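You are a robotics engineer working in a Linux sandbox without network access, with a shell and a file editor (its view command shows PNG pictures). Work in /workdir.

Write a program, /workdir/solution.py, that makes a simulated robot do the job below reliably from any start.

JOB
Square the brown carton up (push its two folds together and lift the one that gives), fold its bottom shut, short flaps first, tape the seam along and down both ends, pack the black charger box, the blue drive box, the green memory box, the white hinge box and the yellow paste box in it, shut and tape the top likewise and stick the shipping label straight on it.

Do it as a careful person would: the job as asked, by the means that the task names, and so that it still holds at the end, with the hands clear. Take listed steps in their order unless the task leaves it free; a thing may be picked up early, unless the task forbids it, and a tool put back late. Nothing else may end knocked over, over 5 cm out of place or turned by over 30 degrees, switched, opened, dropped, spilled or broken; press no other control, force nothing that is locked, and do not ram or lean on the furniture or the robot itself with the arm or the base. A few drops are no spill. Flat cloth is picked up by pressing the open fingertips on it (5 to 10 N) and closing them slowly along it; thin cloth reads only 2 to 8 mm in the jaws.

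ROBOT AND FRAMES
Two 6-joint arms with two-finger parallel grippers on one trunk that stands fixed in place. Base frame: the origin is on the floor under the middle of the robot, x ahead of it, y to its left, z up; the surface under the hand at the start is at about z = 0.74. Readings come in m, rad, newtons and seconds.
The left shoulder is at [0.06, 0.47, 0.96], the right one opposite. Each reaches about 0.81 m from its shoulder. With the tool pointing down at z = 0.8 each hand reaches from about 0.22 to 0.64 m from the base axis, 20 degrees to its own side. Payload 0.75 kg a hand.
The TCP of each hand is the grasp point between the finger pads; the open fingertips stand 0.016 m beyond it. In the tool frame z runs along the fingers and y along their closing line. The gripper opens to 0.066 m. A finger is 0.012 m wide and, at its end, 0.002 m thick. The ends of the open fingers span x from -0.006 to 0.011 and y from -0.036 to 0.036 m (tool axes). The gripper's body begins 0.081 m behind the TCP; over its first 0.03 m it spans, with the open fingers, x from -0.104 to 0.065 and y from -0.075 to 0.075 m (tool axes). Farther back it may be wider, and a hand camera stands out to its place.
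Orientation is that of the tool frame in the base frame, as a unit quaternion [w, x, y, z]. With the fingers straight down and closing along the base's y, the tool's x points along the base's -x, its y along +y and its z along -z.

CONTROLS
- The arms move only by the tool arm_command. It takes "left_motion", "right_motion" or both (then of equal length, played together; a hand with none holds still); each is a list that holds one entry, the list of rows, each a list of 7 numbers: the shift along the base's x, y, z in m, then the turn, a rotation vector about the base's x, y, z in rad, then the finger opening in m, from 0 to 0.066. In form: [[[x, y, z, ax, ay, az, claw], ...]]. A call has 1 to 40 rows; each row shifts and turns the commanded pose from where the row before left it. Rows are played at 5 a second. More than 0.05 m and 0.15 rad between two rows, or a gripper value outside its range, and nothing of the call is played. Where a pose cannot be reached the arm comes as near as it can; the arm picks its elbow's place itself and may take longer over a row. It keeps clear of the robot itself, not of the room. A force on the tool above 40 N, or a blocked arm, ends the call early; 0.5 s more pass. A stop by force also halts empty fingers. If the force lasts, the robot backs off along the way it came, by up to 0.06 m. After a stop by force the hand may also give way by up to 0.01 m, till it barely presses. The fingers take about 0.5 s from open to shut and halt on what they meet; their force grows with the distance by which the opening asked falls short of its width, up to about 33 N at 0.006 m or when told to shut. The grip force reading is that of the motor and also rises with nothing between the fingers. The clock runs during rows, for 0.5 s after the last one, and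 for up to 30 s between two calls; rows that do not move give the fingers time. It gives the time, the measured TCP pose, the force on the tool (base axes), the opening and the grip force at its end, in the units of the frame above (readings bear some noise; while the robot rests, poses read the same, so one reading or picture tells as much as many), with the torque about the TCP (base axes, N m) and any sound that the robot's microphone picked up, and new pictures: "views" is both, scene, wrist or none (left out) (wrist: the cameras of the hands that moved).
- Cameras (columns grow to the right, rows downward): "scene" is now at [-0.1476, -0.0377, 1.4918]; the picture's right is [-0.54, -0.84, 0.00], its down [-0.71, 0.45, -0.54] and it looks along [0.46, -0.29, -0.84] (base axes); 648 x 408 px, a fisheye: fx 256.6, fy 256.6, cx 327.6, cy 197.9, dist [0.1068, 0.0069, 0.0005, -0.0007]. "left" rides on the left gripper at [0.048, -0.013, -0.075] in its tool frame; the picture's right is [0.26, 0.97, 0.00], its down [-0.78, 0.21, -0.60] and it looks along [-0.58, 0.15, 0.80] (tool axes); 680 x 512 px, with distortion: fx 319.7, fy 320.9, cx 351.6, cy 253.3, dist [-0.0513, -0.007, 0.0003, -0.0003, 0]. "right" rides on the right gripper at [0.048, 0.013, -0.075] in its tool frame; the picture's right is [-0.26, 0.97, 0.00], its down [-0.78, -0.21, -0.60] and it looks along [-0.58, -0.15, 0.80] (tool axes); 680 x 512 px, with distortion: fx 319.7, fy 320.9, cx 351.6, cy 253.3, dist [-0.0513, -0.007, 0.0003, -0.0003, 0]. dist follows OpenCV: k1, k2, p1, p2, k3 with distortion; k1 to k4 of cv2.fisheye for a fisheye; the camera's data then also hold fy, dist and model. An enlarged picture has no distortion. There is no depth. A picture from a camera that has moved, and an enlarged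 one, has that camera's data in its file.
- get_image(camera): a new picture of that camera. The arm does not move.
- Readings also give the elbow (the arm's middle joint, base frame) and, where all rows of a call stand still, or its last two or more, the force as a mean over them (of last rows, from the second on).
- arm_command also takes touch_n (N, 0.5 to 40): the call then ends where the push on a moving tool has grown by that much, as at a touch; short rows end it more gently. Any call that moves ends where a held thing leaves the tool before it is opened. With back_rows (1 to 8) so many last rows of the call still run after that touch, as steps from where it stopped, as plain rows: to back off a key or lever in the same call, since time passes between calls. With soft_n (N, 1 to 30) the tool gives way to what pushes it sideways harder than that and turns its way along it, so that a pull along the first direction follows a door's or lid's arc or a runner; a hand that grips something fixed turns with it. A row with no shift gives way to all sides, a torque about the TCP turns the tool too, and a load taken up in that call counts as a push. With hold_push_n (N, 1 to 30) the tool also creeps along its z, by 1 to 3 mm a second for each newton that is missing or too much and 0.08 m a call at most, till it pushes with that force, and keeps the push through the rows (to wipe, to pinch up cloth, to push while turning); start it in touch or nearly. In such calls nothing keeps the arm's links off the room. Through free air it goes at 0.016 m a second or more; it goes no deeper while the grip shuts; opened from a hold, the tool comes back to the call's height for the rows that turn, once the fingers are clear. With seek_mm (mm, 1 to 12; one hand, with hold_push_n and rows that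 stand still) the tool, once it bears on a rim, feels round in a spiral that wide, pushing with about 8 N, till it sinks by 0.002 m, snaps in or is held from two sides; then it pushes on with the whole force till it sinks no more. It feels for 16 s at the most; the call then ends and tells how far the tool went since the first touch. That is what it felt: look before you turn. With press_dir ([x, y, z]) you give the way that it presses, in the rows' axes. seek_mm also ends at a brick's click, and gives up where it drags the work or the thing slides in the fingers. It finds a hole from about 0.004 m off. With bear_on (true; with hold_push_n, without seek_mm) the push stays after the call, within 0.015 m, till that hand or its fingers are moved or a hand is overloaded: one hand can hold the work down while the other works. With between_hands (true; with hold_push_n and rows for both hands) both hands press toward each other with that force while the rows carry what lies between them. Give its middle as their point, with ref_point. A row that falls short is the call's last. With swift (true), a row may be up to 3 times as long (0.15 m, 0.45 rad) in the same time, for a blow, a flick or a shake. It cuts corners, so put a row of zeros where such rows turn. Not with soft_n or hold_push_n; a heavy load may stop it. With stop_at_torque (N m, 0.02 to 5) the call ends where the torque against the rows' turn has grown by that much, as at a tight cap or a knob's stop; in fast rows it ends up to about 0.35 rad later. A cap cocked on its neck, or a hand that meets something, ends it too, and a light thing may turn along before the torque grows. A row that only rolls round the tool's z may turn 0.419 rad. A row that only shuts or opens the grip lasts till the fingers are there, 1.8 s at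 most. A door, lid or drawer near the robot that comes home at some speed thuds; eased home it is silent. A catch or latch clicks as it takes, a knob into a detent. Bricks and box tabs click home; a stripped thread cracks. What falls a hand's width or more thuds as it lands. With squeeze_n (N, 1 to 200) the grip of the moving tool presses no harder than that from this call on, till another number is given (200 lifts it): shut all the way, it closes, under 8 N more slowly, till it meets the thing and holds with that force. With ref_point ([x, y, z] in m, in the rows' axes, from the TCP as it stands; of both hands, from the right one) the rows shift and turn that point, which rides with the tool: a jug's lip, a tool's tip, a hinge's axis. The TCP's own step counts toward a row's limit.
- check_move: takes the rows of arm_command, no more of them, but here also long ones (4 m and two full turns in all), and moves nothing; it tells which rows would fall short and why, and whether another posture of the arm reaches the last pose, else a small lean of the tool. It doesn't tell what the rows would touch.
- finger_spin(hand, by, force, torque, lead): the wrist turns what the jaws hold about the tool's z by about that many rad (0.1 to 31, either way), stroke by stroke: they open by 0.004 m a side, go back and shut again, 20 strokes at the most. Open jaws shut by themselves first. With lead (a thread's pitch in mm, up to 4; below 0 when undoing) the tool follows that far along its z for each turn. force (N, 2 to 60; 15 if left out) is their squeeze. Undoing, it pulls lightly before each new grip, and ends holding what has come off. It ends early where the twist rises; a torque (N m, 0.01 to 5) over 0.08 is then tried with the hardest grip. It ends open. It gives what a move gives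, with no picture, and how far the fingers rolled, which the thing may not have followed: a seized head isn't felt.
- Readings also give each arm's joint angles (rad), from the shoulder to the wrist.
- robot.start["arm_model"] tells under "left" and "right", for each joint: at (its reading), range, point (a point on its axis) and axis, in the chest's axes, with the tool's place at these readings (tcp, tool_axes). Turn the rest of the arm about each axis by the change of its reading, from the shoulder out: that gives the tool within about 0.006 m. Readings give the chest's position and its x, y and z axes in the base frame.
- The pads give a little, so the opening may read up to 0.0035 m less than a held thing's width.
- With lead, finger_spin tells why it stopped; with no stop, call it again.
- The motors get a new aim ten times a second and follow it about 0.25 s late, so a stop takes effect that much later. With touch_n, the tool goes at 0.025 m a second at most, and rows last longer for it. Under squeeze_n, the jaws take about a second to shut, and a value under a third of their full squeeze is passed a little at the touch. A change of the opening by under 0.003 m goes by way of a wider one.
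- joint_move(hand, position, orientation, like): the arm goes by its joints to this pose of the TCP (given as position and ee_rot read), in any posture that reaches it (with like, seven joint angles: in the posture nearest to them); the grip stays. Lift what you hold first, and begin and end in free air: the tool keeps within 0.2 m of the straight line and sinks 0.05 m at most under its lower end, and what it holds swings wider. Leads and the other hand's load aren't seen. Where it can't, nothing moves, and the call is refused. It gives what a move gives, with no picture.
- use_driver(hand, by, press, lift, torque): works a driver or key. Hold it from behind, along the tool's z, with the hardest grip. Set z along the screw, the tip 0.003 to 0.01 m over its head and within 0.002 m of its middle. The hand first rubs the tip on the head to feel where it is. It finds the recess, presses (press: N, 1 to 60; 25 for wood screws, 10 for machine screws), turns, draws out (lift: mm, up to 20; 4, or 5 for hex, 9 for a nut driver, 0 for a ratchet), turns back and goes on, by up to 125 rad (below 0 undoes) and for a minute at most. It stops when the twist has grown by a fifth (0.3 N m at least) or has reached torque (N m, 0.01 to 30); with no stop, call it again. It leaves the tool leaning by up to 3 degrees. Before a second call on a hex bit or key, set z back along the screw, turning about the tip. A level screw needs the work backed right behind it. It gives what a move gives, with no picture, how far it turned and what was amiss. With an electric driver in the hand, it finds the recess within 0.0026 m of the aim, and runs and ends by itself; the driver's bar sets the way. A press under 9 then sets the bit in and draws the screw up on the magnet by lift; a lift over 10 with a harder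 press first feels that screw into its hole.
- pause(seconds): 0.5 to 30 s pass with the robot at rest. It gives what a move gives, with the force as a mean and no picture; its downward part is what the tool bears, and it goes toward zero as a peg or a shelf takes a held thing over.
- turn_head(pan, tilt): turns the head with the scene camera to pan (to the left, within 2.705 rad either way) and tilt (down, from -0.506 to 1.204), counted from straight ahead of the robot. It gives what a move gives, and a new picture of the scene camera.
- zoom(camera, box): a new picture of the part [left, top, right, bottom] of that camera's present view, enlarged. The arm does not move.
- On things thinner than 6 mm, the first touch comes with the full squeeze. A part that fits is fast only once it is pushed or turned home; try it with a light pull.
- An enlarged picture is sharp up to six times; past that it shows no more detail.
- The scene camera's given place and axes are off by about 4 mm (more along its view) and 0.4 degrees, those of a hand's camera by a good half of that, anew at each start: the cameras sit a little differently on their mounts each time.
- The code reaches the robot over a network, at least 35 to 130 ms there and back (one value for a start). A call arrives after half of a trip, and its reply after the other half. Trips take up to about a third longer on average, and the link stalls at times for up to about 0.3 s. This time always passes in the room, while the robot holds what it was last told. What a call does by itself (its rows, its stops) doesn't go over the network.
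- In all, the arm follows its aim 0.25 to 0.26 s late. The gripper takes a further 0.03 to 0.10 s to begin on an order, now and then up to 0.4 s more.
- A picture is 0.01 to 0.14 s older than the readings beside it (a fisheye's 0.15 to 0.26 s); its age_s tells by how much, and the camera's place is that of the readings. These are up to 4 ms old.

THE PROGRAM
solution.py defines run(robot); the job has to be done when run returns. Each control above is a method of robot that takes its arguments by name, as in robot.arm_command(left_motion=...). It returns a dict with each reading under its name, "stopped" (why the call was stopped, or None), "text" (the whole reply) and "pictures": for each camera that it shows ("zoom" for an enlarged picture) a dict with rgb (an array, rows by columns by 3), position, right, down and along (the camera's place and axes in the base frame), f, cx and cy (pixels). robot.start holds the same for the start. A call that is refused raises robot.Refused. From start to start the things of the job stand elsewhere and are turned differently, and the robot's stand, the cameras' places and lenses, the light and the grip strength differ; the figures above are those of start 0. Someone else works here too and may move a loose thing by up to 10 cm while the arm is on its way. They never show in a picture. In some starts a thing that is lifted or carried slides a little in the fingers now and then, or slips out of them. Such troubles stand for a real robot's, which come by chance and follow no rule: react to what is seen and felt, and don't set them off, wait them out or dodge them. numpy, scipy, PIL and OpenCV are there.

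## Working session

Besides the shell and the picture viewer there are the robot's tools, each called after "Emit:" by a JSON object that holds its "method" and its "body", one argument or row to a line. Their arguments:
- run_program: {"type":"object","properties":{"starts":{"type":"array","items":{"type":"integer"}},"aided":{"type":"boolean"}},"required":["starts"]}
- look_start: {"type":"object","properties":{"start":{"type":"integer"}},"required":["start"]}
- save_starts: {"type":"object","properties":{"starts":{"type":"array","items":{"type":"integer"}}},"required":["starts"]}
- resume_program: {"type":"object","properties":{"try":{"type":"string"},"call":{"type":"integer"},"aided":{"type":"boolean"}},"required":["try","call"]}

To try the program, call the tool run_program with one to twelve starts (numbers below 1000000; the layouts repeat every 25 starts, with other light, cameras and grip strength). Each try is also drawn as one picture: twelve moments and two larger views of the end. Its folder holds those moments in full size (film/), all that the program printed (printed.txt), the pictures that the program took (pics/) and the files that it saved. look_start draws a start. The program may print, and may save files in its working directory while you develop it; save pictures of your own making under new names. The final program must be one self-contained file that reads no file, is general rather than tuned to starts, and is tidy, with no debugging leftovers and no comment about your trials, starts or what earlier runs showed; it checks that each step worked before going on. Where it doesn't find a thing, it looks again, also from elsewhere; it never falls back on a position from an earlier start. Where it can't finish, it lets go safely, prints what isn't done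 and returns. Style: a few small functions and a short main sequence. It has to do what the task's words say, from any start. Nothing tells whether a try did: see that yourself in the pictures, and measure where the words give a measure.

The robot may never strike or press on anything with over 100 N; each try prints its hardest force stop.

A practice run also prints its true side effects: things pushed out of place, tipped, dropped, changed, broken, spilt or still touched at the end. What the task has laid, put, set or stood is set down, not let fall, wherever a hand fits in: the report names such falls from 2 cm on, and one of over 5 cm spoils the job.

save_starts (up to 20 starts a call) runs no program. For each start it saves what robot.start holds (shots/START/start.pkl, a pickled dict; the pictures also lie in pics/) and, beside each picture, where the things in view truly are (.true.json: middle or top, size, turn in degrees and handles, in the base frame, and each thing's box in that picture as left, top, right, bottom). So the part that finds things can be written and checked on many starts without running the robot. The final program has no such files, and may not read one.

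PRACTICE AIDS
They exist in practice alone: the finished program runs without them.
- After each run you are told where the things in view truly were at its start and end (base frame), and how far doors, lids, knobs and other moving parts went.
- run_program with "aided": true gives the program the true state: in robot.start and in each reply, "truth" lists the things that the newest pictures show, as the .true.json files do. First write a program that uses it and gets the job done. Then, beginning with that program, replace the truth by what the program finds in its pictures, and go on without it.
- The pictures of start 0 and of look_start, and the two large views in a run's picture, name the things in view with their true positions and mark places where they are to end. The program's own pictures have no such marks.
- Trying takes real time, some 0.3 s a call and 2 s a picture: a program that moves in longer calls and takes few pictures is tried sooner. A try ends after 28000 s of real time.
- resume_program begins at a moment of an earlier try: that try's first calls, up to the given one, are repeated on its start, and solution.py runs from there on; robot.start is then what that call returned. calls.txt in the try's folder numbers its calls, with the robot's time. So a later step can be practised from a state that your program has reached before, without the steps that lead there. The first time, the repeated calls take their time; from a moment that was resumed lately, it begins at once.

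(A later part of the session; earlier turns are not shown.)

```bash
cd /workdir && cat tmp/w1.py; echo ------; cat tmp/w2.py; echo ------; cat tmp/w4.py; echo -----; cat tmp/w5.py; echo ----
```

```text
import glob,cv2,numpy as np,sys
ims=[]
for d in sorted(glob.glob('/workdir/runs/'+sys.argv[1])):
    f=sorted(glob.glob(d+'/pics/*_zoom.png'))[int(sys.argv[2])]
    im=cv2.imread(f); im=cv2.resize(im,(480,int(480*im.shape[0]/im.shape[1])),interpolation=cv2.INTER_AREA); cv2.putText(im,d.split('_start')[1],(3,16),0,.6,(0,255,255),2); ims.append(im)
H=max(i.shape[0] for i in ims); ims=[np.pad(i,((0,H-i.shape[0]),(0,0),(0,0))) for i in ims]
while len(ims)%4: ims.append(0*ims[0])
cv2.imwrite('/workdir/tmp/a.png',np.vstack([np.hstack(ims[k:k+4]) for k in range(0,len(ims),4)]))
------
import glob,cv2,numpy as np,sys,os,json
rows=[]
for d in sorted(glob.glob('/workdir/runs/'+sys.argv[1])):
    hits=[]
    for f in sorted(glob.glob(d+'/pics/*_right.png'))[10:]:
        j=json.load(open(f[:-4]+'.json')); p=np.array(j['position']); a=np.array(j['along'])
        t=(0.835-p[2])/a[2]; q=p+t*a
        if np.hypot(q[0]-.468,q[1]+.322)<.06 and p[1]<-.33 and a[1]>0.1: hits.append(f)
    print(d[-3:],[os.path.basename(h) for h in hits])
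    for h in (hits[:1]+hits[-1:]):
        im=cv2.imread(h)[110:290,230:490]; im=cv2.resize(im,None,fx=1.23,fy=1.8,interpolation=cv2.INTER_CUBIC); im=np.clip(255*(im/200.)**.7,0,255).astype(np.uint8)
        cv2.putText(im,d.split('_start')[1]+' '+os.path.basename(h)[:3],(3,16),0,.55,(0,255,255),2); rows.append(im)
while len(rows)%6: rows.append(0*rows[0])
cv2.imwrite('/workdir/tmp/a.png',np.vstack([np.hstack(rows[k:k+6]) for k in range(0,len(rows),6)]))
------
import glob,cv2,numpy as np,sys,os,json
rows=[];ends=[]
def yellow(f):
    h=cv2.cvtColor(cv2.imread(f),cv2.COLOR_BGR2HSV); return ((h[...,0]>17)&(h[...,0]<35)&(h[...,1]>185)).mean()
for d in sorted(glob.glob('/workdir/runs/'+sys.argv[1])):
    fs=sorted(glob.glob(d+'/pics/*.png'))
    k=[k for k,f in enumerate(fs) if f.endswith(('left.png','right.png')) and int(os.path.basename(f)[:3])>300 and yellow(f)>.02][-1]
    z=[f for f in fs[k+1:] if f.endswith('zoom.png')][1]
    im=cv2.resize(cv2.imread(z),(320,320),interpolation=cv2.INTER_AREA); im=np.clip(255*(im/220.)**.65,0,255).astype(np.uint8)
    cv2.putText(im,d.split('_start')[1]+' '+os.path.basename(z)[:3],(3,16),0,.55,(0,255,255),2); rows.append(im)
    e=cv2.imread(sorted(glob.glob(d+'/film/*.png'))[-1]); H,W=e.shape[:2]; e=cv2.resize(e[int(.3*H):int(.8*H),int(.25*W):int(.87*W)],(480,244),interpolation=cv2.INTER_CUBIC); cv2.putText(e,d.split('_start')[1],(3,16),0,.55,(0,255,255),2); ends.append(e)
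cv2.imwrite('/workdir/tmp/a.png',np.vstack([np.hstack(rows[k:k+6]) for k in range(0,len(rows),6)]+[np.hstack(ends[k:k+4]) for k in range(0,len(ends),4)]))
-----
import glob,cv2,numpy as np,sys,os
rows=[]
for spec in sys.argv[2:]:
    s,a,b=spec.split(':')
    for f in sorted(glob.glob(f'/workdir/runs/{sys.argv[1]}_start{s}/pics/*.png')):
        n=int(os.path.basename(f)[:3])
        if int(a)<=n<=int(b) and f.endswith(('left.png','right.png')):
            im=cv2.resize(cv2.imread(f),(190,143),interpolation=cv2.INTER_AREA); cv2.putText(im,s+' '+os.path.basename(f)[:5],(3,14),0,.45,(0,255,255),1); rows.append(im)
    while len(rows)%10: rows.append(0*rows[0])
cv2.imwrite('/workdir/tmp/a.png',np.vstack([np.hstack(rows[k:k+10]) for k in range(0,len(rows),10)]))
----
```

```bash
cd /workdir && python3 tmp/w1.py '080_start[1-57-9]*' -1 && cp tmp/a.png tmp/b1.png && sed -i 's/^cv2.imwrite/while len(rows)%6: rows.append(0*rows[0])\nwhile len(ends)%4: ends.append(0*ends[0])\ncv2.imwrite/' tmp/w4.py && python3 tmp/w2.py '080_start[1-57-9]*' && cp tmp/a.png tmp/b2.png && python3 tmp/w4.py '080_start[1-57-9]*' && cp tmp/a.png tmp/b4.png
```

```text
524 ['602_right.png']
005 ['599_right.png']
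906 ['567_right.png']
308 ['642_right.png']
012 ['532_right.png']
000 ['518_right.png']
113 ['517_right.png']
301 ['602_right.png']
720 ['579_right.png']
121 ['558_right.png']
322 ['584_right.png']
```

```bash
cd /workdir && cat src/70_tape.py && sed -n 222,252p src/50_finding.py
```

```text
# ---------------------------------------------------------------- taping

# The tool's pose on the lying gun's handle, and how far the gun then droops till its handle rests on the gripper.
GUN_GRASP = fingertips([-0.062, -0.015, 0.002], aim(-Z, -Y))
DROOP = 42 * DEG
GUN_HOLD = pose([-0.0625, -0.014, 0.007], turn([5.3 * DEG, -DROOP, -1 * DEG]) @ GUN_GRASP[:3, :3])
# How far the gun twists between the pads per N m that pries them.
PRYING = 5 * DEG
WALL, TOP, LIFT_OFF = BODY[1] + ROLLER_RADIUS, CARD + ROLLER_RADIUS, 0.007
# A stroke of the roller in the lid's frame: its push, its way through the air, and the stops that it rolls through.
# A place is y, z and the gun's lean in degrees. The stops lie so close that the tape spans a stretch where it does not take.
Stroke = collections.namedtuple("Stroke", "push way stops")
UP_THE_END = Stroke(5.5 * Y, [(-0.19, -0.02, 30), (-0.16, -0.036, 38)], [(-WALL, -0.04, 38), (-WALL, -0.006, 38)])
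ONTO_THE_TOP = Stroke(-9 * Z, [(-WALL - 0.003, 0.016, 36), (-0.133, 0.032, 30), (-0.106, 0.03, 12)], [(-0.106, TOP, 8), (-0.07, TOP, 4)])
ALONG = Stroke(-9 * Z, [], [(y, TOP, -8 - 130 * y) for y in np.linspace(-0.047, 0.116, 6)])
# The flatter the gun lies, the less it pries the fingers apart.
DOWN_THE_END = [Stroke(-5.5 * Y, [(0.118, TOP + 0.005, -26), (0.13, TOP + 0.005, -44), (0.145, 0.012, -56), (0.146, 0.004, lean)],
                       [(WALL, -0.013, lean), (WALL, -0.049, lean)]) for lean in (-76, -70, -65, -60)]
CUT = [(0.144, -0.05, -57), (0.148, -0.058, -46), (0.17, -0.054, -28), (0.185, 0.06, -28)]


def gun_pose(lid, y, z, lean):
    """The gun's frame with its roller over the seam, a little beyond its line as the gun slips only toward the robot."""
    return lid @ pose([0.003, y, z], turn(lean * DEG * X) @ np.c_[-Z, -Y, -X]) @ pose(-ROLLER)


def take_hold(arm, hold):
    """Note that the hand has the gun, with the tool at this pose in the gun's frame."""
    arm.hold = hold
    arm.carry(place(inverse(hold), GUN_OUTLINE), hold[2, :3], GUN_WEIGHT, place(inverse(hold), ROLL), place(inverse(hold), ROLLER))


def plan_gun_grasp(rig):
    grasp = rig.world["tape gun"].frame @ GUN_GRASP
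    run = lambda twist: [shifted(grasp, up * Z) @ level(0, 0, 0, twist * DEG) for up in (0.1, 0, 0.22)]
    return rig.plan(rig.right, run, 0.045, touch=("tape gun", "table"), twist=(0, 4, -4, 8, -8))


def take_gun(rig):
    """It is lifted with a light grip, so that it droops. It belongs where it is taken from, unless it came there by slipping out."""
    locate(rig, "tape gun")
    arm, gun, plans = rig.right, rig.world["tape gun"], approach(rig, "tape gun", [plan_gun_grasp(rig)])
    rig.play(plans, np.s_[1:2], speed=0.1, rest=2, gently=True)
    rig.grip(arm, 0, squeeze=22)
    if abs(arm.width - HANDLE_WIDTH) > 0.006:
        raise Failed("the tape gun's handle is not between the fingers")
    take_hold(arm, GUN_HOLD)
    if gun.returned and not gun.at_home:
        gun.home = gun.frame
    rig.gun, gun.returned = rig.world.pop("tape gun"), False
    rig.play(plans, np.s_[2:], speed=0.1, rest=3)
    rig.grip(arm, 0)


def plan_gun_return(rig, home):
    """The gun's head is set on the table, which turns it level between the fingers. Held farther back, it hangs steeper."""
    arm, foot = rig.right, ROLLER * [1, 0, 0] + 0.01 * X
    grips = np.linspace(GUN_HOLD[:3, 3], GUN_GRASP[:3, 3] + 0.002 * Z, 7) + (arm.hold - GUN_HOLD)[:3, 3] * [1, 1, 0]
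    hanging = DROOP + 5 * max(0, GUN_HOLD[0, 3] - arm.hold[0, 3] - 0.005)

    def run(twist, aside):
        lowered = [home @ level(0, aside, 0, twist * DEG) @ pose(foot + turn(droop * Y) @ (grip - foot), GUN_GRASP[:3, :3])
                   for droop, grip in zip(np.linspace(hanging, 0, 7), grips)]
        return [shifted(lowered[0], 0.06 * Z)] + lowered

    arm.carried, outline = arm.carried[:0], arm.carried
    with rig.supposing({"tape gun": None}):
        plan = rig.plan(arm, run, 0.022, touch=("table",), twist=(0, 5, -5, 10, -10, 15, -15), aside=(0, -0.012))
    arm.carried = outline
    return plan


def put_gun_back(rig):
    """Lay the gun where it belongs, and see that it lies there."""
    arm, gun = rig.right, rig.gun
    if not len(arm.carried):
        take_gun(rig)
    if arm.holds:
        plan = plan_gun_return(rig, gun.home)
        rig.enter(plan)
        with contextlib.suppress(Failed):
            rig.play([plan], np.s_[1:], speed=0.06, rest=2)
    lose(rig, arm, "tape gun", gun, arm.hold if arm.pose[2, 3] > TABLE + 0.05 else GUN_GRASP)
    rig.grip(arm, 0.045)
    rig.move({arm: [shifted(arm.goal, 0.12 * Z)]})
    park(rig, *rig.arms)
    locate(rig, "tape gun")
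    gun.returned = gun.at_home
    if not gun.returned:
        raise Failed("the tape gun does not lie where it belongs")


def plan_over(rig, arm, carton, run, opening, **options):
    """A plan for work on the shut carton with the gun off the table."""
    with rig.supposing({"carton": carton.but(flaps=CARD), "tape gun": None}):
        return rig.plan(arm, run, opening, touch=("carton",), **options)


def plan_roller(rig, carton, way, push=0 * Z, offset=0 * Z, **options):
    def aim_for(stop):
        gun, force = gun_pose(carton.lid @ pose(offset), *stop), carton.lid[:3, :3] @ push
        tool = gun @ rig.right.hold
        roller, roll = place(gun, [ROLLER, ROLL]) - tool[:3, 3]
        prying = (np.cross(roller, force) + np.cross(roll, GUN_WEIGHT * Z)) @ tool[:3, 2]
        return Aim(tool @ level(0, 0, 0, PRYING * prying), None, force)

    return plan_over(rig, rig.right, carton, lambda: map(aim_for, way), 0.022, beside=parked(rig.left), **options)


def places_of(*strokes):
    return [each for stroke in strokes for each in stroke.way + stroke.stops]


def plan_hold_shut(rig, carton, beside):
    """The left hand's open fingers come down on both long flaps."""
    lid = carton.lid

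    def run(tilt, along):
        at = lambda up, force: Aim(lid @ fingertips([0, along, up], slanted(tilt, -Y, X)), None, -force * Z)
        return [at(0.085, 0), at(0.05, 0), at(0.03, 6), at(0.005, 23), at(0.005, 0), at(0.06, 0)]

    return plan_over(rig, rig.left, carton, run, OPEN, beside=beside, tilt=(45, 38, 52), along=(0.06, 0.08))


def plan_hold_down(rig, carton, beside):
    """The left hand's shut fingers bear on the far flap, beside the gun's way; the nearer its middle, the less the carton turns."""
    lid = carton.lid

    def run(tilt, swing, across, along, roll):
        toward = heading((swing - 90) * DEG)
        axes = slanted(tilt, toward, np.cross(Z, toward)) @ turn(roll * DEG * Z)
        at = lambda up, force: Aim(lid @ fingertips([across, along, up], axes), None, -force * Z)
        return [at(0.05, 0), at(0.006, 0), at(0.005, 26), at(0.005, 0), at(0.05, 0)]

    plans = []
    for across, along in ((0.06, (0.06, 0.07)), (0.06, (0.08,)), (0.065, (0.07, 0.08)), (0.07, (0.07, 0.08)), (0.075, (0.07, 0.1))):
        plans.append(plan_over(rig, rig.left, carton, run, 0.0, beside=beside, tilt=(45, 35, 55), swing=(-30, -15, -45, -60, 0),
                               roll=(0, 90, -90), across=(across,), along=along))
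        if sound(plans[-1:], 0.2):
            break
    return max(plans, key=lambda plan: plan.score)


def plan_taping(rig, carton):
    first, second = places_of(UP_THE_END, ONTO_THE_TOP), places_of(ALONG, DOWN_THE_END[-1]) + CUT
    yield plan_roller(rig, carton, first + second)
    yield plan_hold_shut(rig, carton, plan_roller(rig, carton, first))
    yield plan_hold_down(rig, carton, plan_roller(rig, carton, second))


def plan_gun_work(rig, carton):
    """All that the arms do to take the gun, tape the carton and lay the gun back."""
    with rig.supposing({"carton": carton}):
        grasp = plan_gun_grasp(rig)
    yield grasp
    take_hold(rig.right, GUN_HOLD)
    plans = list(plan_taping(rig, carton))
    with rig.supposing({"carton": carton.but(flaps=CARD)}):
        plans.append(plan_gun_return(rig, rig.world["tape gun"].frame))
    rig.right.carry()
    yield from plans


def plan_closing(rig, carton):
    """All that the arms do to shut and tape the upper flaps."""
    return itertools.chain(plan_long_flaps(rig, carton), plan_short_flaps(rig, carton), plan_gun_work(rig, carton))


def roll(rig, carton, way, push=0 * Z, offset=0 * Z):
    """Take the roller along a way while the left hand braces the carton against it; tell whether tape was heard to run."""
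    plan = plan_roller(rig, carton, way, push, offset, onward=True)
    if plan.score < -0.1:
        raise Failed("the tape gun cannot follow the seam")
    brace = Aim(push=rig.left.push * Z - 0.7 * push[1] * carton.lid[:3, 1])
    rig.heard = ""
    rig.move({rig.right: plan.run, rig.left: [brace] * len(way)}, speed=0.035 if push.any() else 0.06, spin=0.4)
    probe(rig, carton)
    return "rip" in rig.heard


def sunk(arm, push):
    """How far the roller has gone beyond its aim, as a shift in the axes in which its push is given."""
    return unit(push) * np.clip(place(arm.pose - arm.goal, arm.contact) @ unit(arm.push), 0, 0.005)


def land(rig, carton, stroke, stop):
    """Set the roller on at a stop, harder and deeper and then to either side, till the tape takes.

    Gives the push and the offset with which to roll on."""
    clear = -LIFT_OFF * unit(stroke.push)
    for aside in np.outer((0, 0.007, -0.007), X):
        roll(rig, carton, [stop], offset=aside + clear)
        with contextlib.suppress(Failed):
            locate(rig, "carton")
        if stroke is not UP_THE_END:
            find_hold(rig, 3.5 * DEG)
        roll(rig, carton, [stop], offset=aside + clear / 2)
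        offset = aside
        for share in (1, 1.2, 1.4, 1.6):
            taken = roll(rig, carton, [stop], share * stroke.push, offset)
            offset = offset + sunk(rig.right, stroke.push)
            if taken:
                return (share + 0.1) * stroke.push, offset
            if rig.right.width > HANDLE_WIDTH + 0.003:
                break
        roll(rig, carton, [stop], offset=aside + clear)
    note("no rip at", stop)
    return 1.3 * stroke.push, 0 * Z


def lay_tape(rig, carton, stroke):
    """Roll through a stroke's stops. Land anew wherever the tape has not come along, or the gun would twist out of pried fingers."""
    if stroke.way:
        roll(rig, carton, stroke.way)
    pried = rig.right.width + 0.0009
    push, offset = land(rig, carton, stroke, stroke.stops[0])
    for last, stop in zip(stroke.stops, stroke.stops[1:]):
        if rig.right.width > pried:
            roll(rig, carton, [last], offset=-LIFT_OFF * unit(push))
        elif roll(rig, carton, [stop], push, offset):
            offset = offset + sunk(rig.right, push)
            continue
        push, offset = land(rig, carton, stroke, stop)


def lay_strip(rig, carton):
    """Roll one strip up the right end wall, along the seam and down the left end wall, and cut it."""
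    first, shut, _ = plan_taping(rig, carton)
    first, shut = approach(rig, "carton", [first, shut], close=False)
    find_hold(rig, 0.8 * DEG)
    rig.play([shut], np.s_[1:4], speed=0.05, rest=2)
    carton.flaps = CARD
    lay_tape(rig, carton, UP_THE_END)
    lay_tape(rig, carton, ONTO_THE_TOP)
    roll(rig, carton, ONTO_THE_TOP.stops[-1:], offset=0.005 * Z)
    rig.play([shut], np.s_[4:], speed=0.1)
    down = plan_hold_down(rig, carton, plan_roller(rig, carton, places_of(ALONG, DOWN_THE_END[-1]) + CUT, onward=True))
    rig.enter(down)
    rig.play([down], np.s_[1:3], speed=0.05)
    lay_tape(rig, carton, ALONG)
    has_room = lambda stroke: sound([plan_roller(rig, carton, places_of(stroke) + CUT, stroke.push, onward=True)], 0.25)
    lay_tape(rig, carton, next(filter(has_room, DOWN_THE_END), DOWN_THE_END[-1]))
    roll(rig, carton, CUT)
    rig.play([down], np.s_[3:], speed=0.1)


def seam_views(rig, carton):
    """Pictures of the top by the head, and of each end wall by a hand."""
    yield rig.survey(carton.corners)
    for arm in rig.arms:
        wall = place(carton.lid, [0, arm.side * BODY[1], -0.01])
        square = wrap(bearing(-arm.side * carton.lid[:3, 1]) - bearing(wall - arm.shoulder)) / DEG
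        plan = plan_lookout(rig, arm, wall, square + np.array([0, -20, 20, -40, 40]))
        if sound([plan]):
            yield glance(rig, plan)


def bare_places(carton, views):
    """Those places along the seam, and down to 3 cm on the end walls, that are no more orange than the card beside them."""
    places = np.array([[0, y, CARD] for y in np.linspace(-0.11, 0.11, 12)]
                      + [[0, side * BODY[1], -depth] for side in (-1, 1) for depth in (0.015, 0.031)])
    normals = np.where(places[:, 2:] > 0, Z, np.sign(places) * Y) @ carton.lid[:3, :3].T
    across = place(carton.lid, places[:, None] + np.outer((-0.036, -0.012, 0.012, 0.036), X))
    orange = np.full(len(places), np.nan)
    for view in views:
        _, red, yellow = np.einsum("pkt,k->tp", view.tones_at(view.pixels(across)), [-0.5, 0.5, 0.5, -0.5])
        faced = (unit(view.eye - across[:, 1]) * normals).sum(1) > 0.25
        orange = np.fmax(orange, np.where(faced, red + np.maximum(yellow, 0) / 2, np.nan))
    note("orange", np.round(orange * 100))
    return places[orange < 0.1]


def tape_seam(rig, carton):
    make_ready(rig, carton, plan_gun_work)
    try:
        take_gun(rig)
        locate(rig, "carton")
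        lay_strip(rig, carton)
    except Failed:
        carton.flaps = AJAR
        back_off(rig)
        raise
    finally:
        if "tape gun" not in rig.world:
            persist(rig, put_gun_back)
    locate(rig, "carton")
    views = list(seam_views(rig, carton))
    keep("tape", dict(carton=carton, views=[pack_view(v) for v in views]))
    if len(bare_places(carton, views)):
        raise Failed("the tape has a gap or a short end")
        return Look([(flap, "brown")] + [(other, None) for other in others], 0.008, off_hinge).judge(views, carton.frame, 0.003).share

    folds = [max(range(0, 101, 5), key=functools.partial(share, number)) for number in numbers]
    note("folds", folds, angles(rig))
    return folds


def find_hold(rig, play):
    """Note how the gun sits in the hand, where it twists between the pads by some play; go on only if it has not slipped."""
    arm = rig.right
    views = [rig.survey(block(place(arm.pose @ inverse(GUN_HOLD), ROLL), 0.11))]
    views[0].blind = rig.left.shades()
    gun = lambda raised: arm.pose @ pose(0 * Z, turn([0, raised, -play / 2])) @ inverse(GUN_HOLD)
    best = Gun.look.fit(views, gun(play / 4), [0.0015, 0.0007, 0.0015, 0.5 * DEG, play / 2, play], 0.004, GUN_HOLD)
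    if not sure(best):
        slipped = [gun(raised * DEG) for raised in (0, 12, 24, 34, 42)] + [gun(0) @ pose(out * X) for out in np.arange(1, 8) * 0.012]
        loose = [Gun.look.fit(views, frame, [0.006, 0.001, 0.006, DEG, 4 * DEG, 4 * DEG], 0.002, inverse(frame) @ arm.pose)
                 for frame in slipped]
        best = max([best, *filter(sure, loose)], key=lambda seen: seen.score)
    witness(rig, "held gun", best, views)
    if np.linalg.norm(gap(gun(0), best.frame)[3:]) > 16 * DEG:
        raise Failed("the tape gun has turned in the fingers")
    if best.share > 0.22:
        take_hold(arm, inverse(best.frame) @ arm.pose)
    if best.share <= 0.22 or arm.hold[0, 3] < GUN_HOLD[0, 3] - 0.02:
        raise Failed("the tape gun has slid in the fingers")
```

View /workdir/tmp/b1.png

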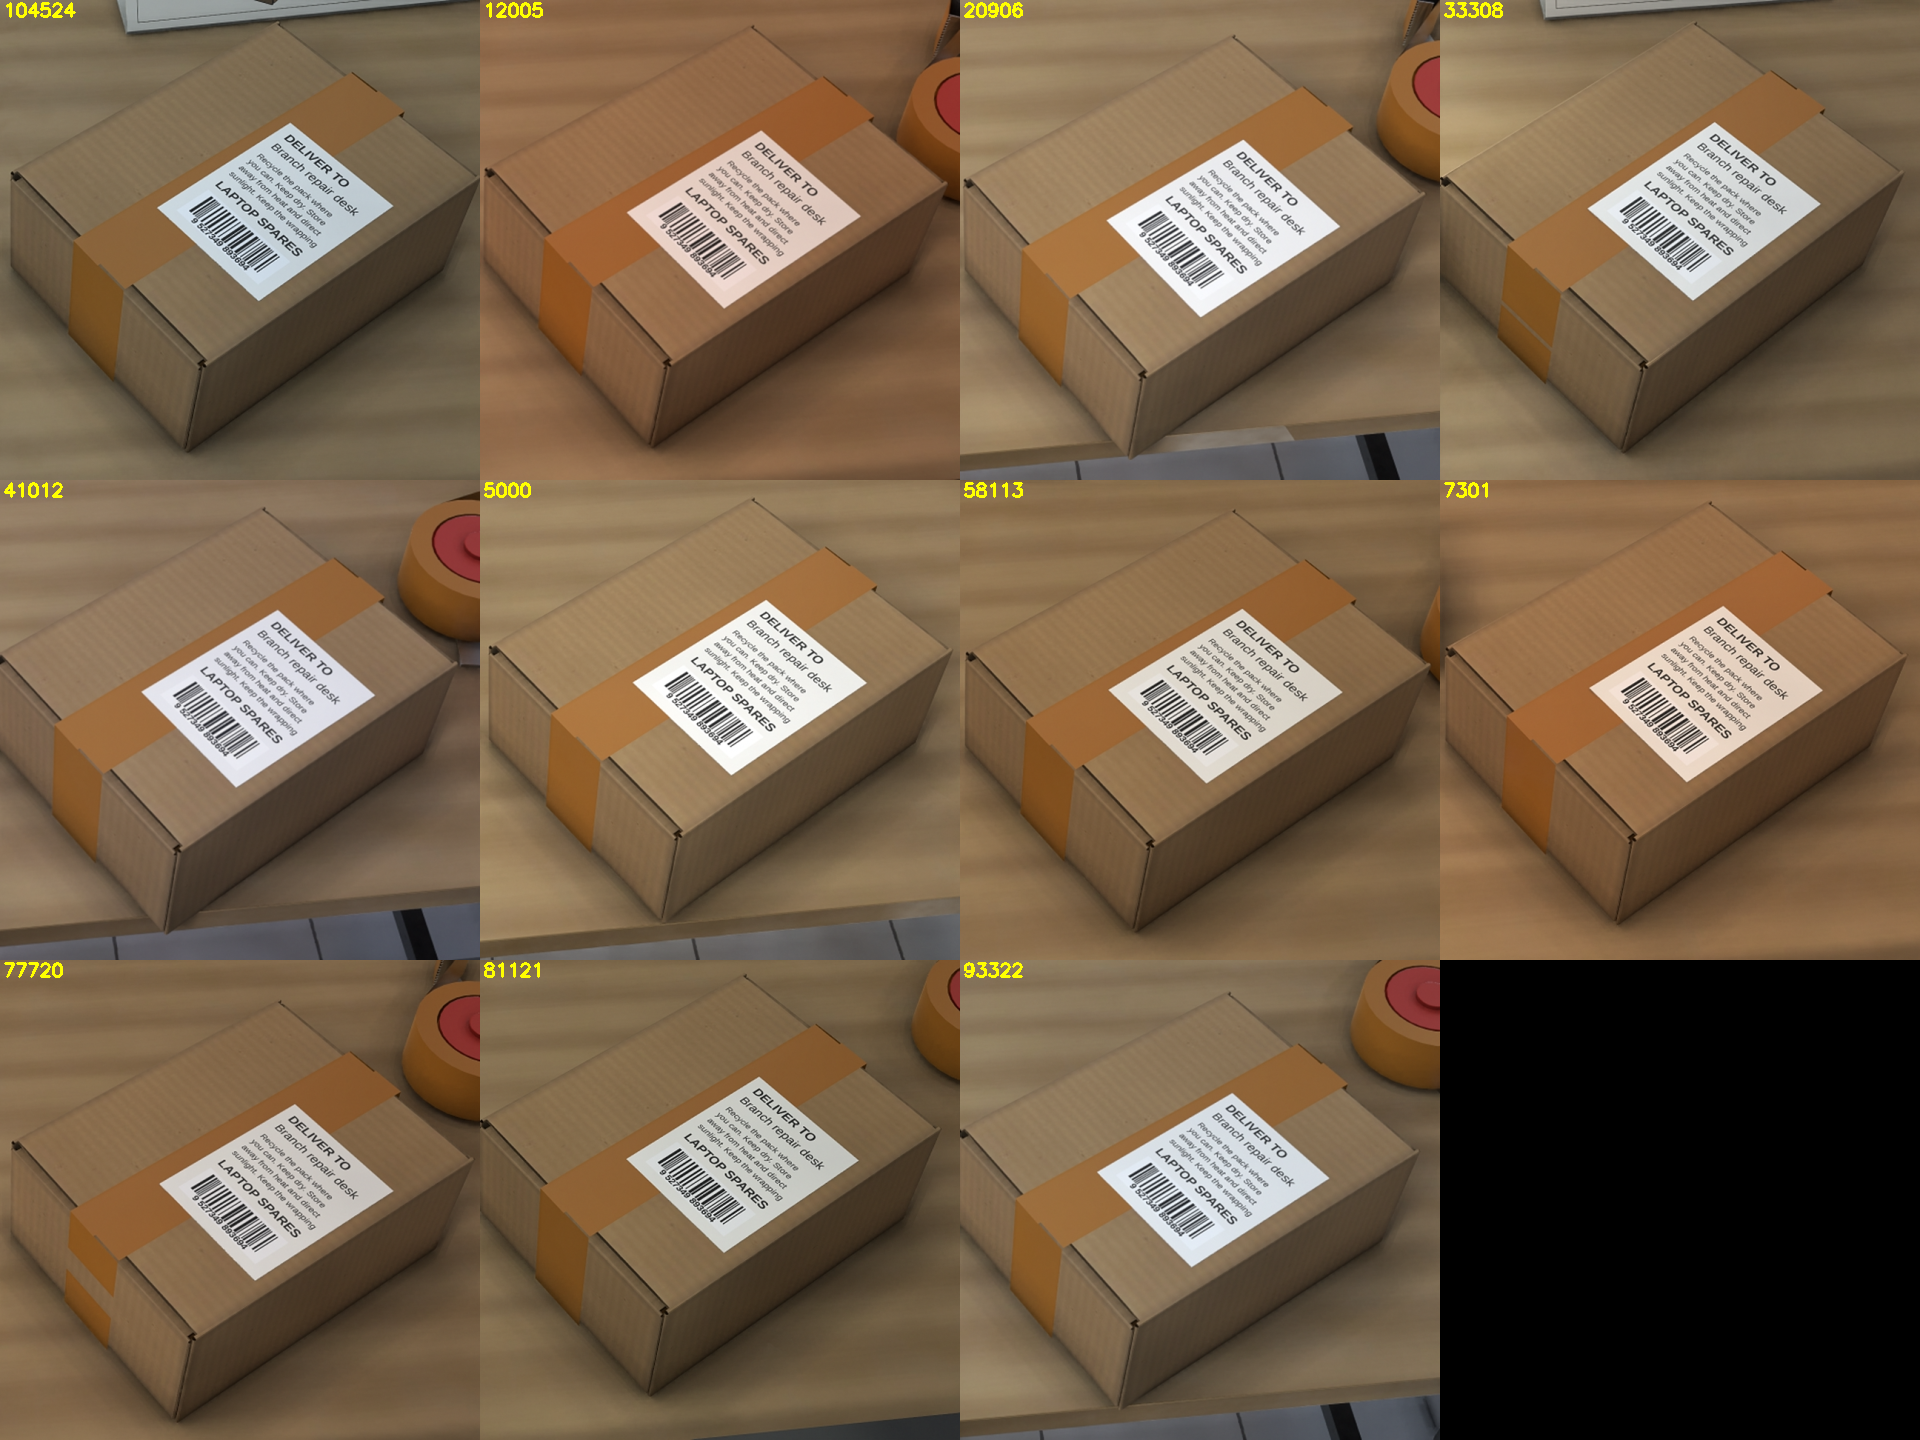

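View /workdir/tmp/b2.png

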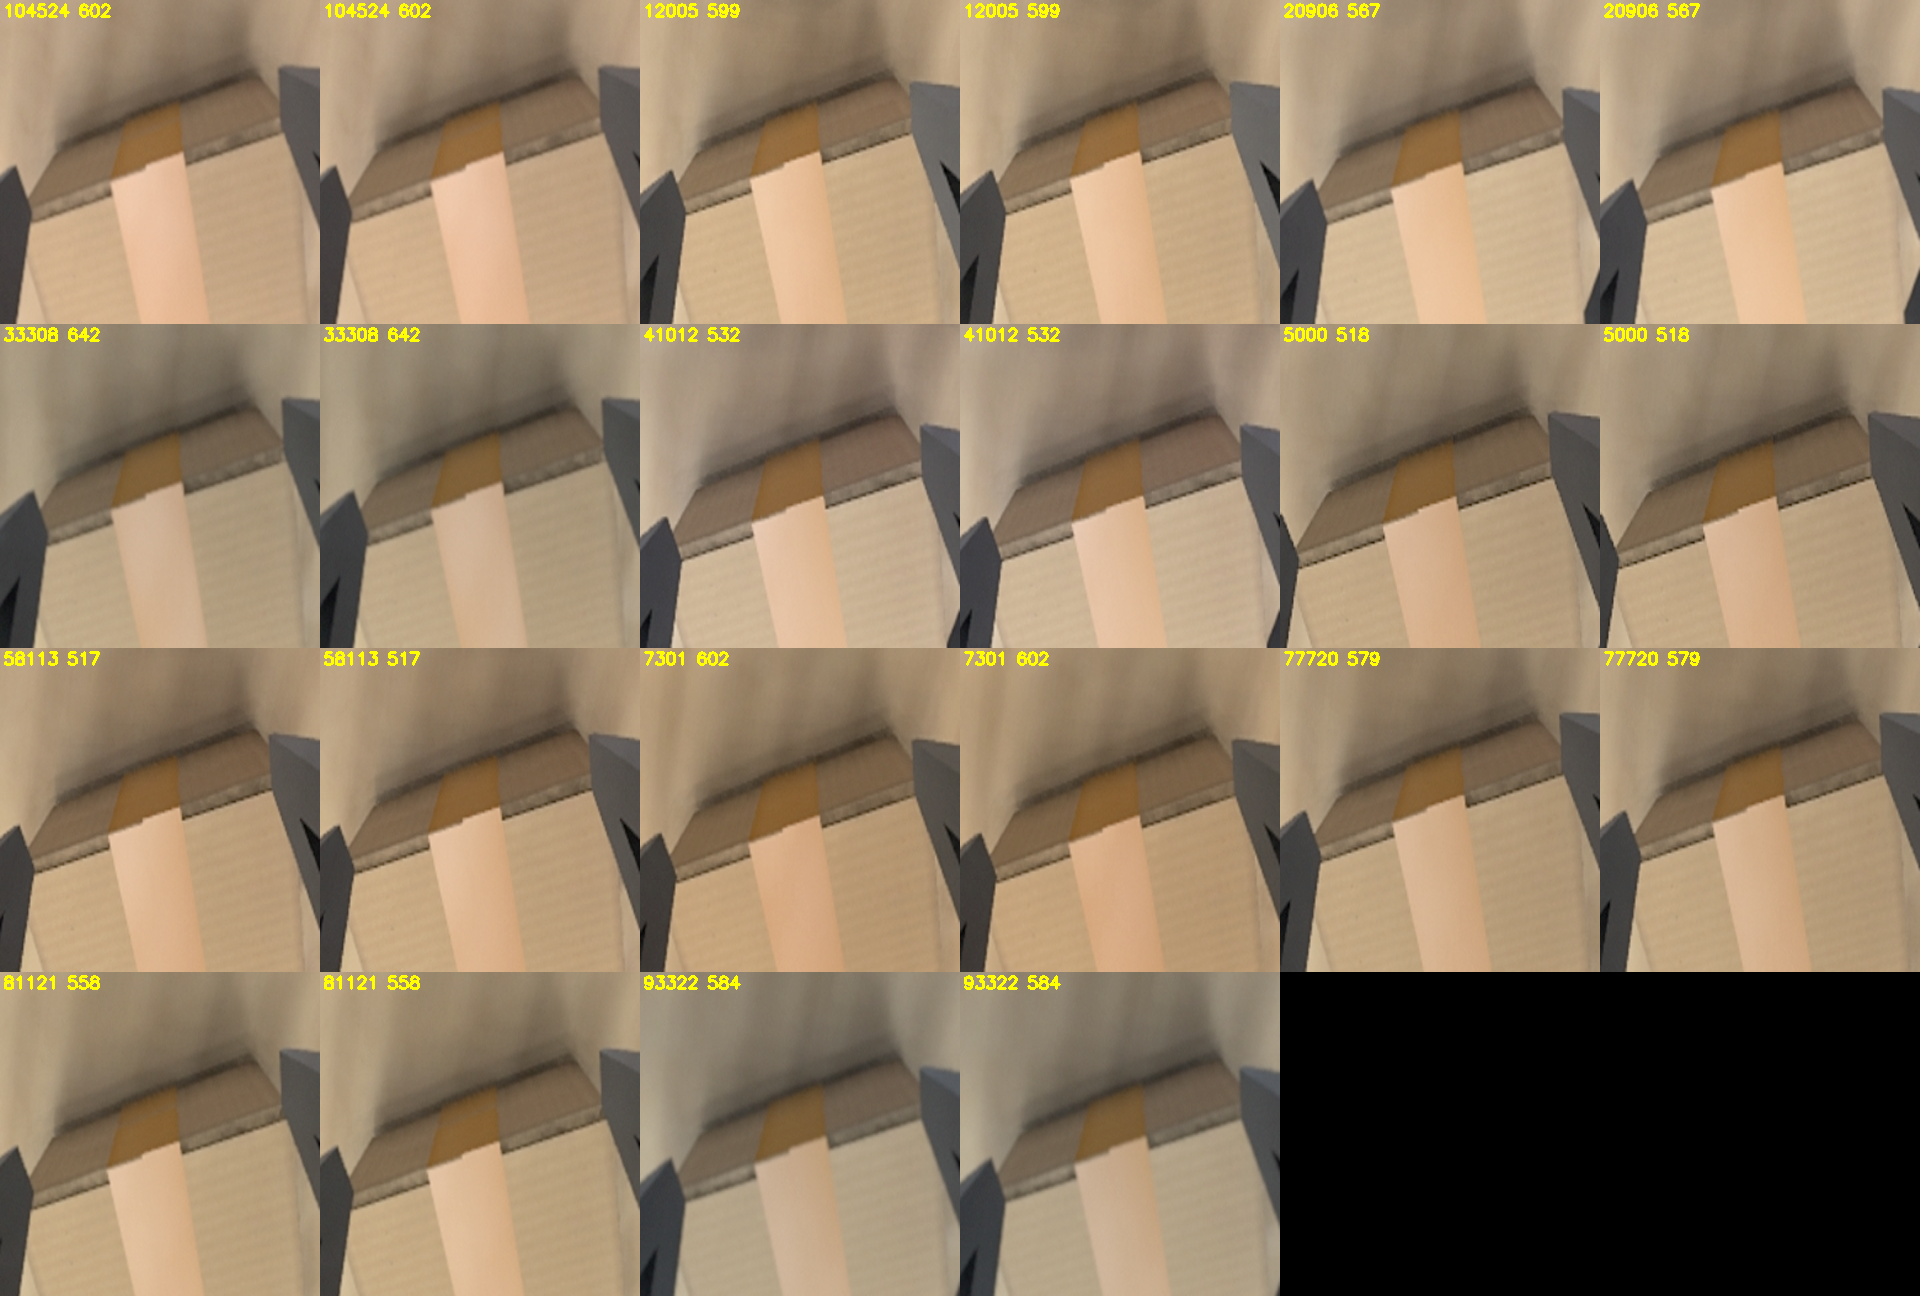

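View /workdir/tmp/b4.png

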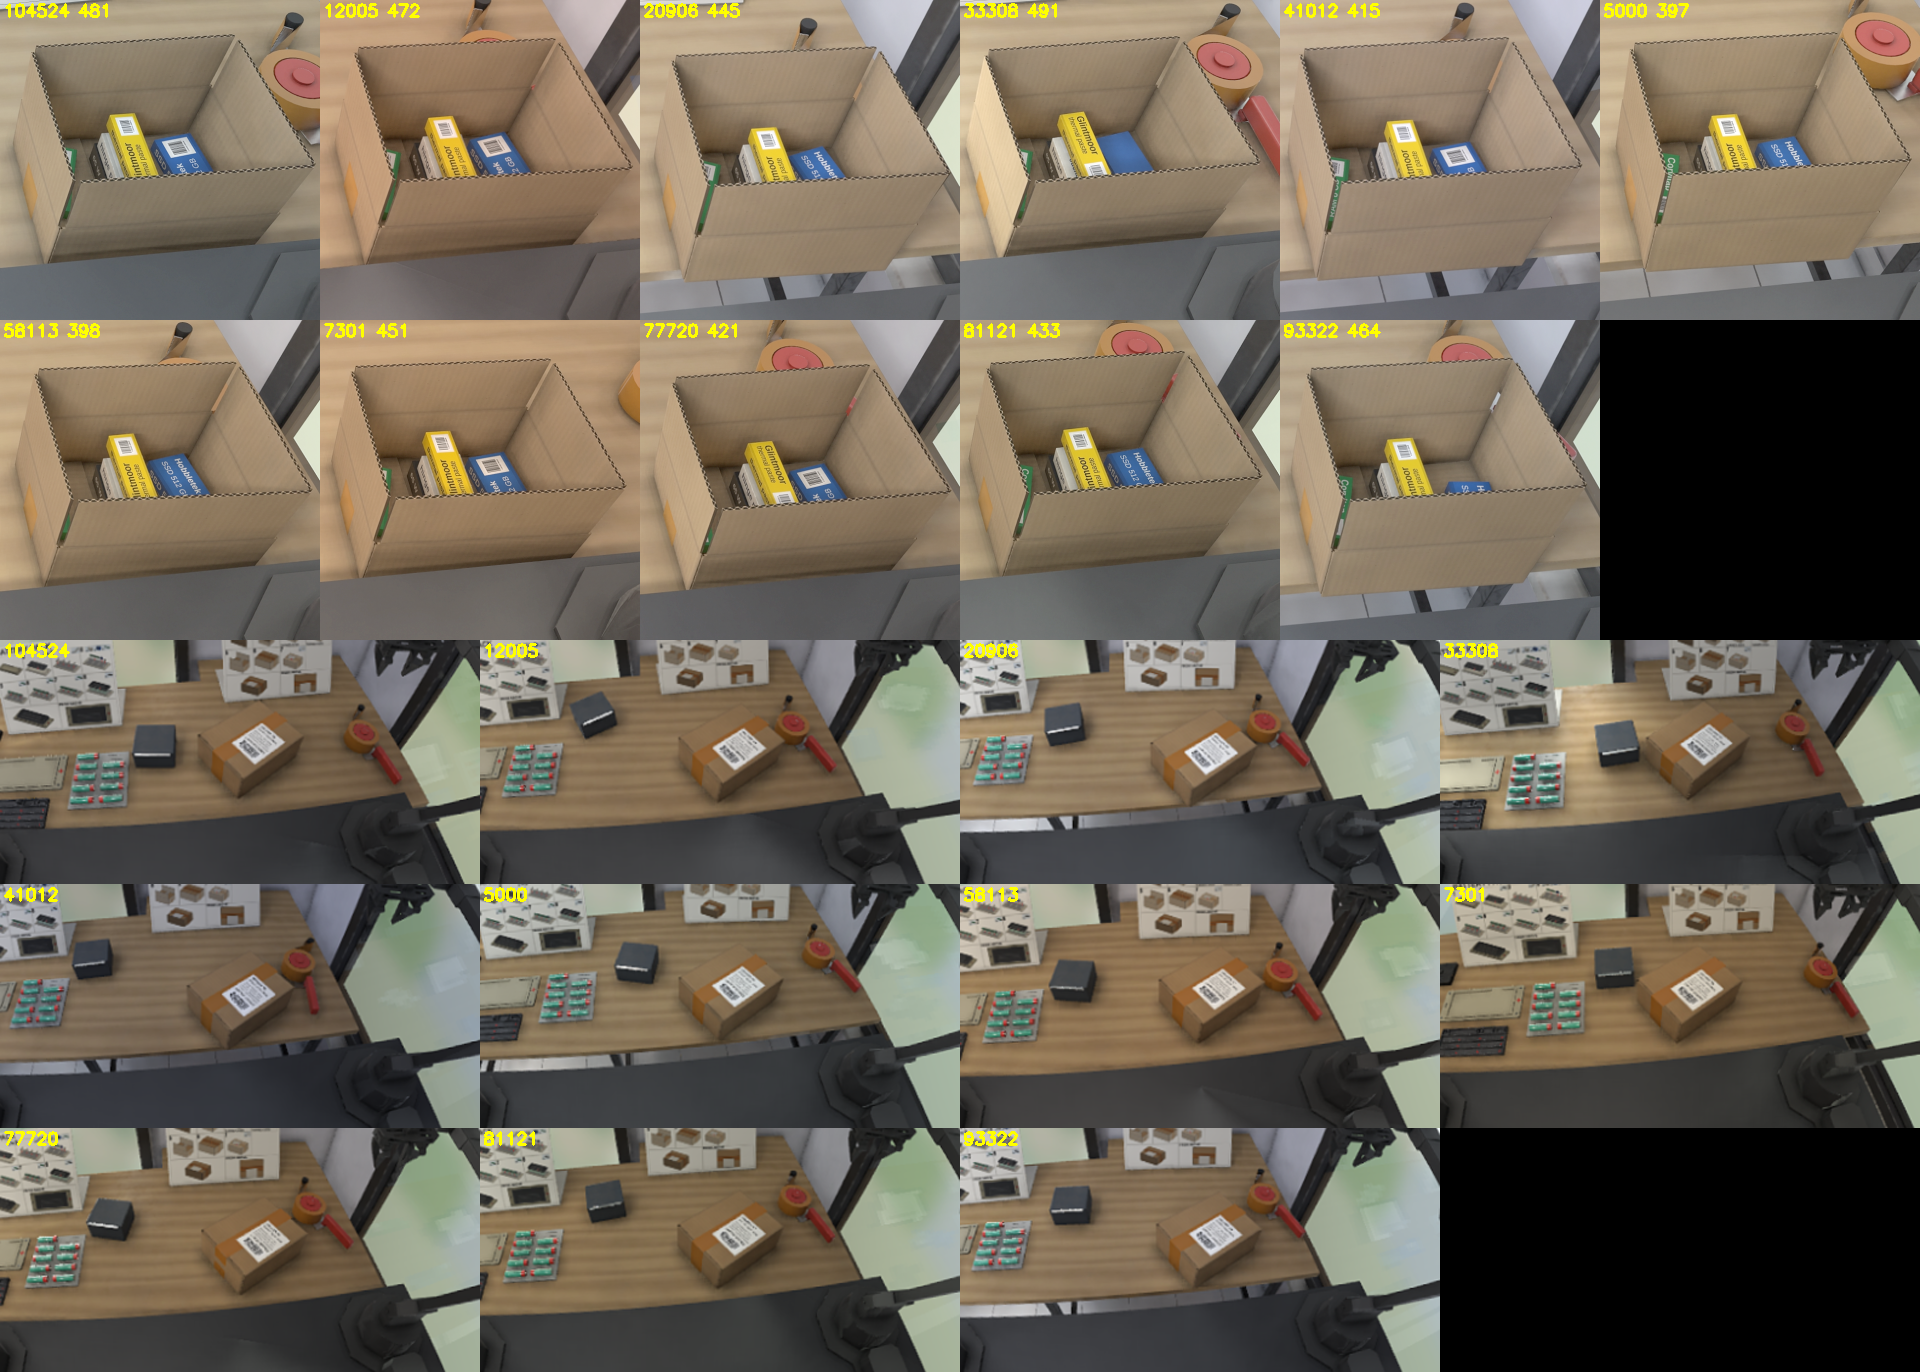

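```bash
cd /workdir && for s in 33308 20906 77720; do echo == $s; cat runs/080_start$s/printed.txt | cut -c1-300; ls runs/080_start$s; grep -n -i "left the tool\|thud" runs/080_start$s/calls.txt | cut -c1-260; done; head -5 runs/080_start33308/calls.txt | cut -c1-300
```

```text
== 33308
Trying again, as a move was cut short (stopped in row 10 (right hand): the held thing left the tool; the commanded pose is now the measured one).
The carton is packed, taped and labelled.
calls.txt
film
film.png
pics
printed.txt
solution.py
== 20906
Trying again, as a move was cut short (stopped in row 7 (right hand): the held thing left the tool; the commanded pose is now the measured one).
The carton is packed, taped and labelled.
calls.txt
film
film.png
pics
printed.txt
solution.py
== 77720
The carton is packed, taped and labelled.
calls.txt
film
film.png
pics
printed.txt
solution.py
1 1.2 s arm_command
2 1.9 s joint_move
3 2.7 s joint_move
4 7.0 s arm_command
5 7.1 s get_image
```

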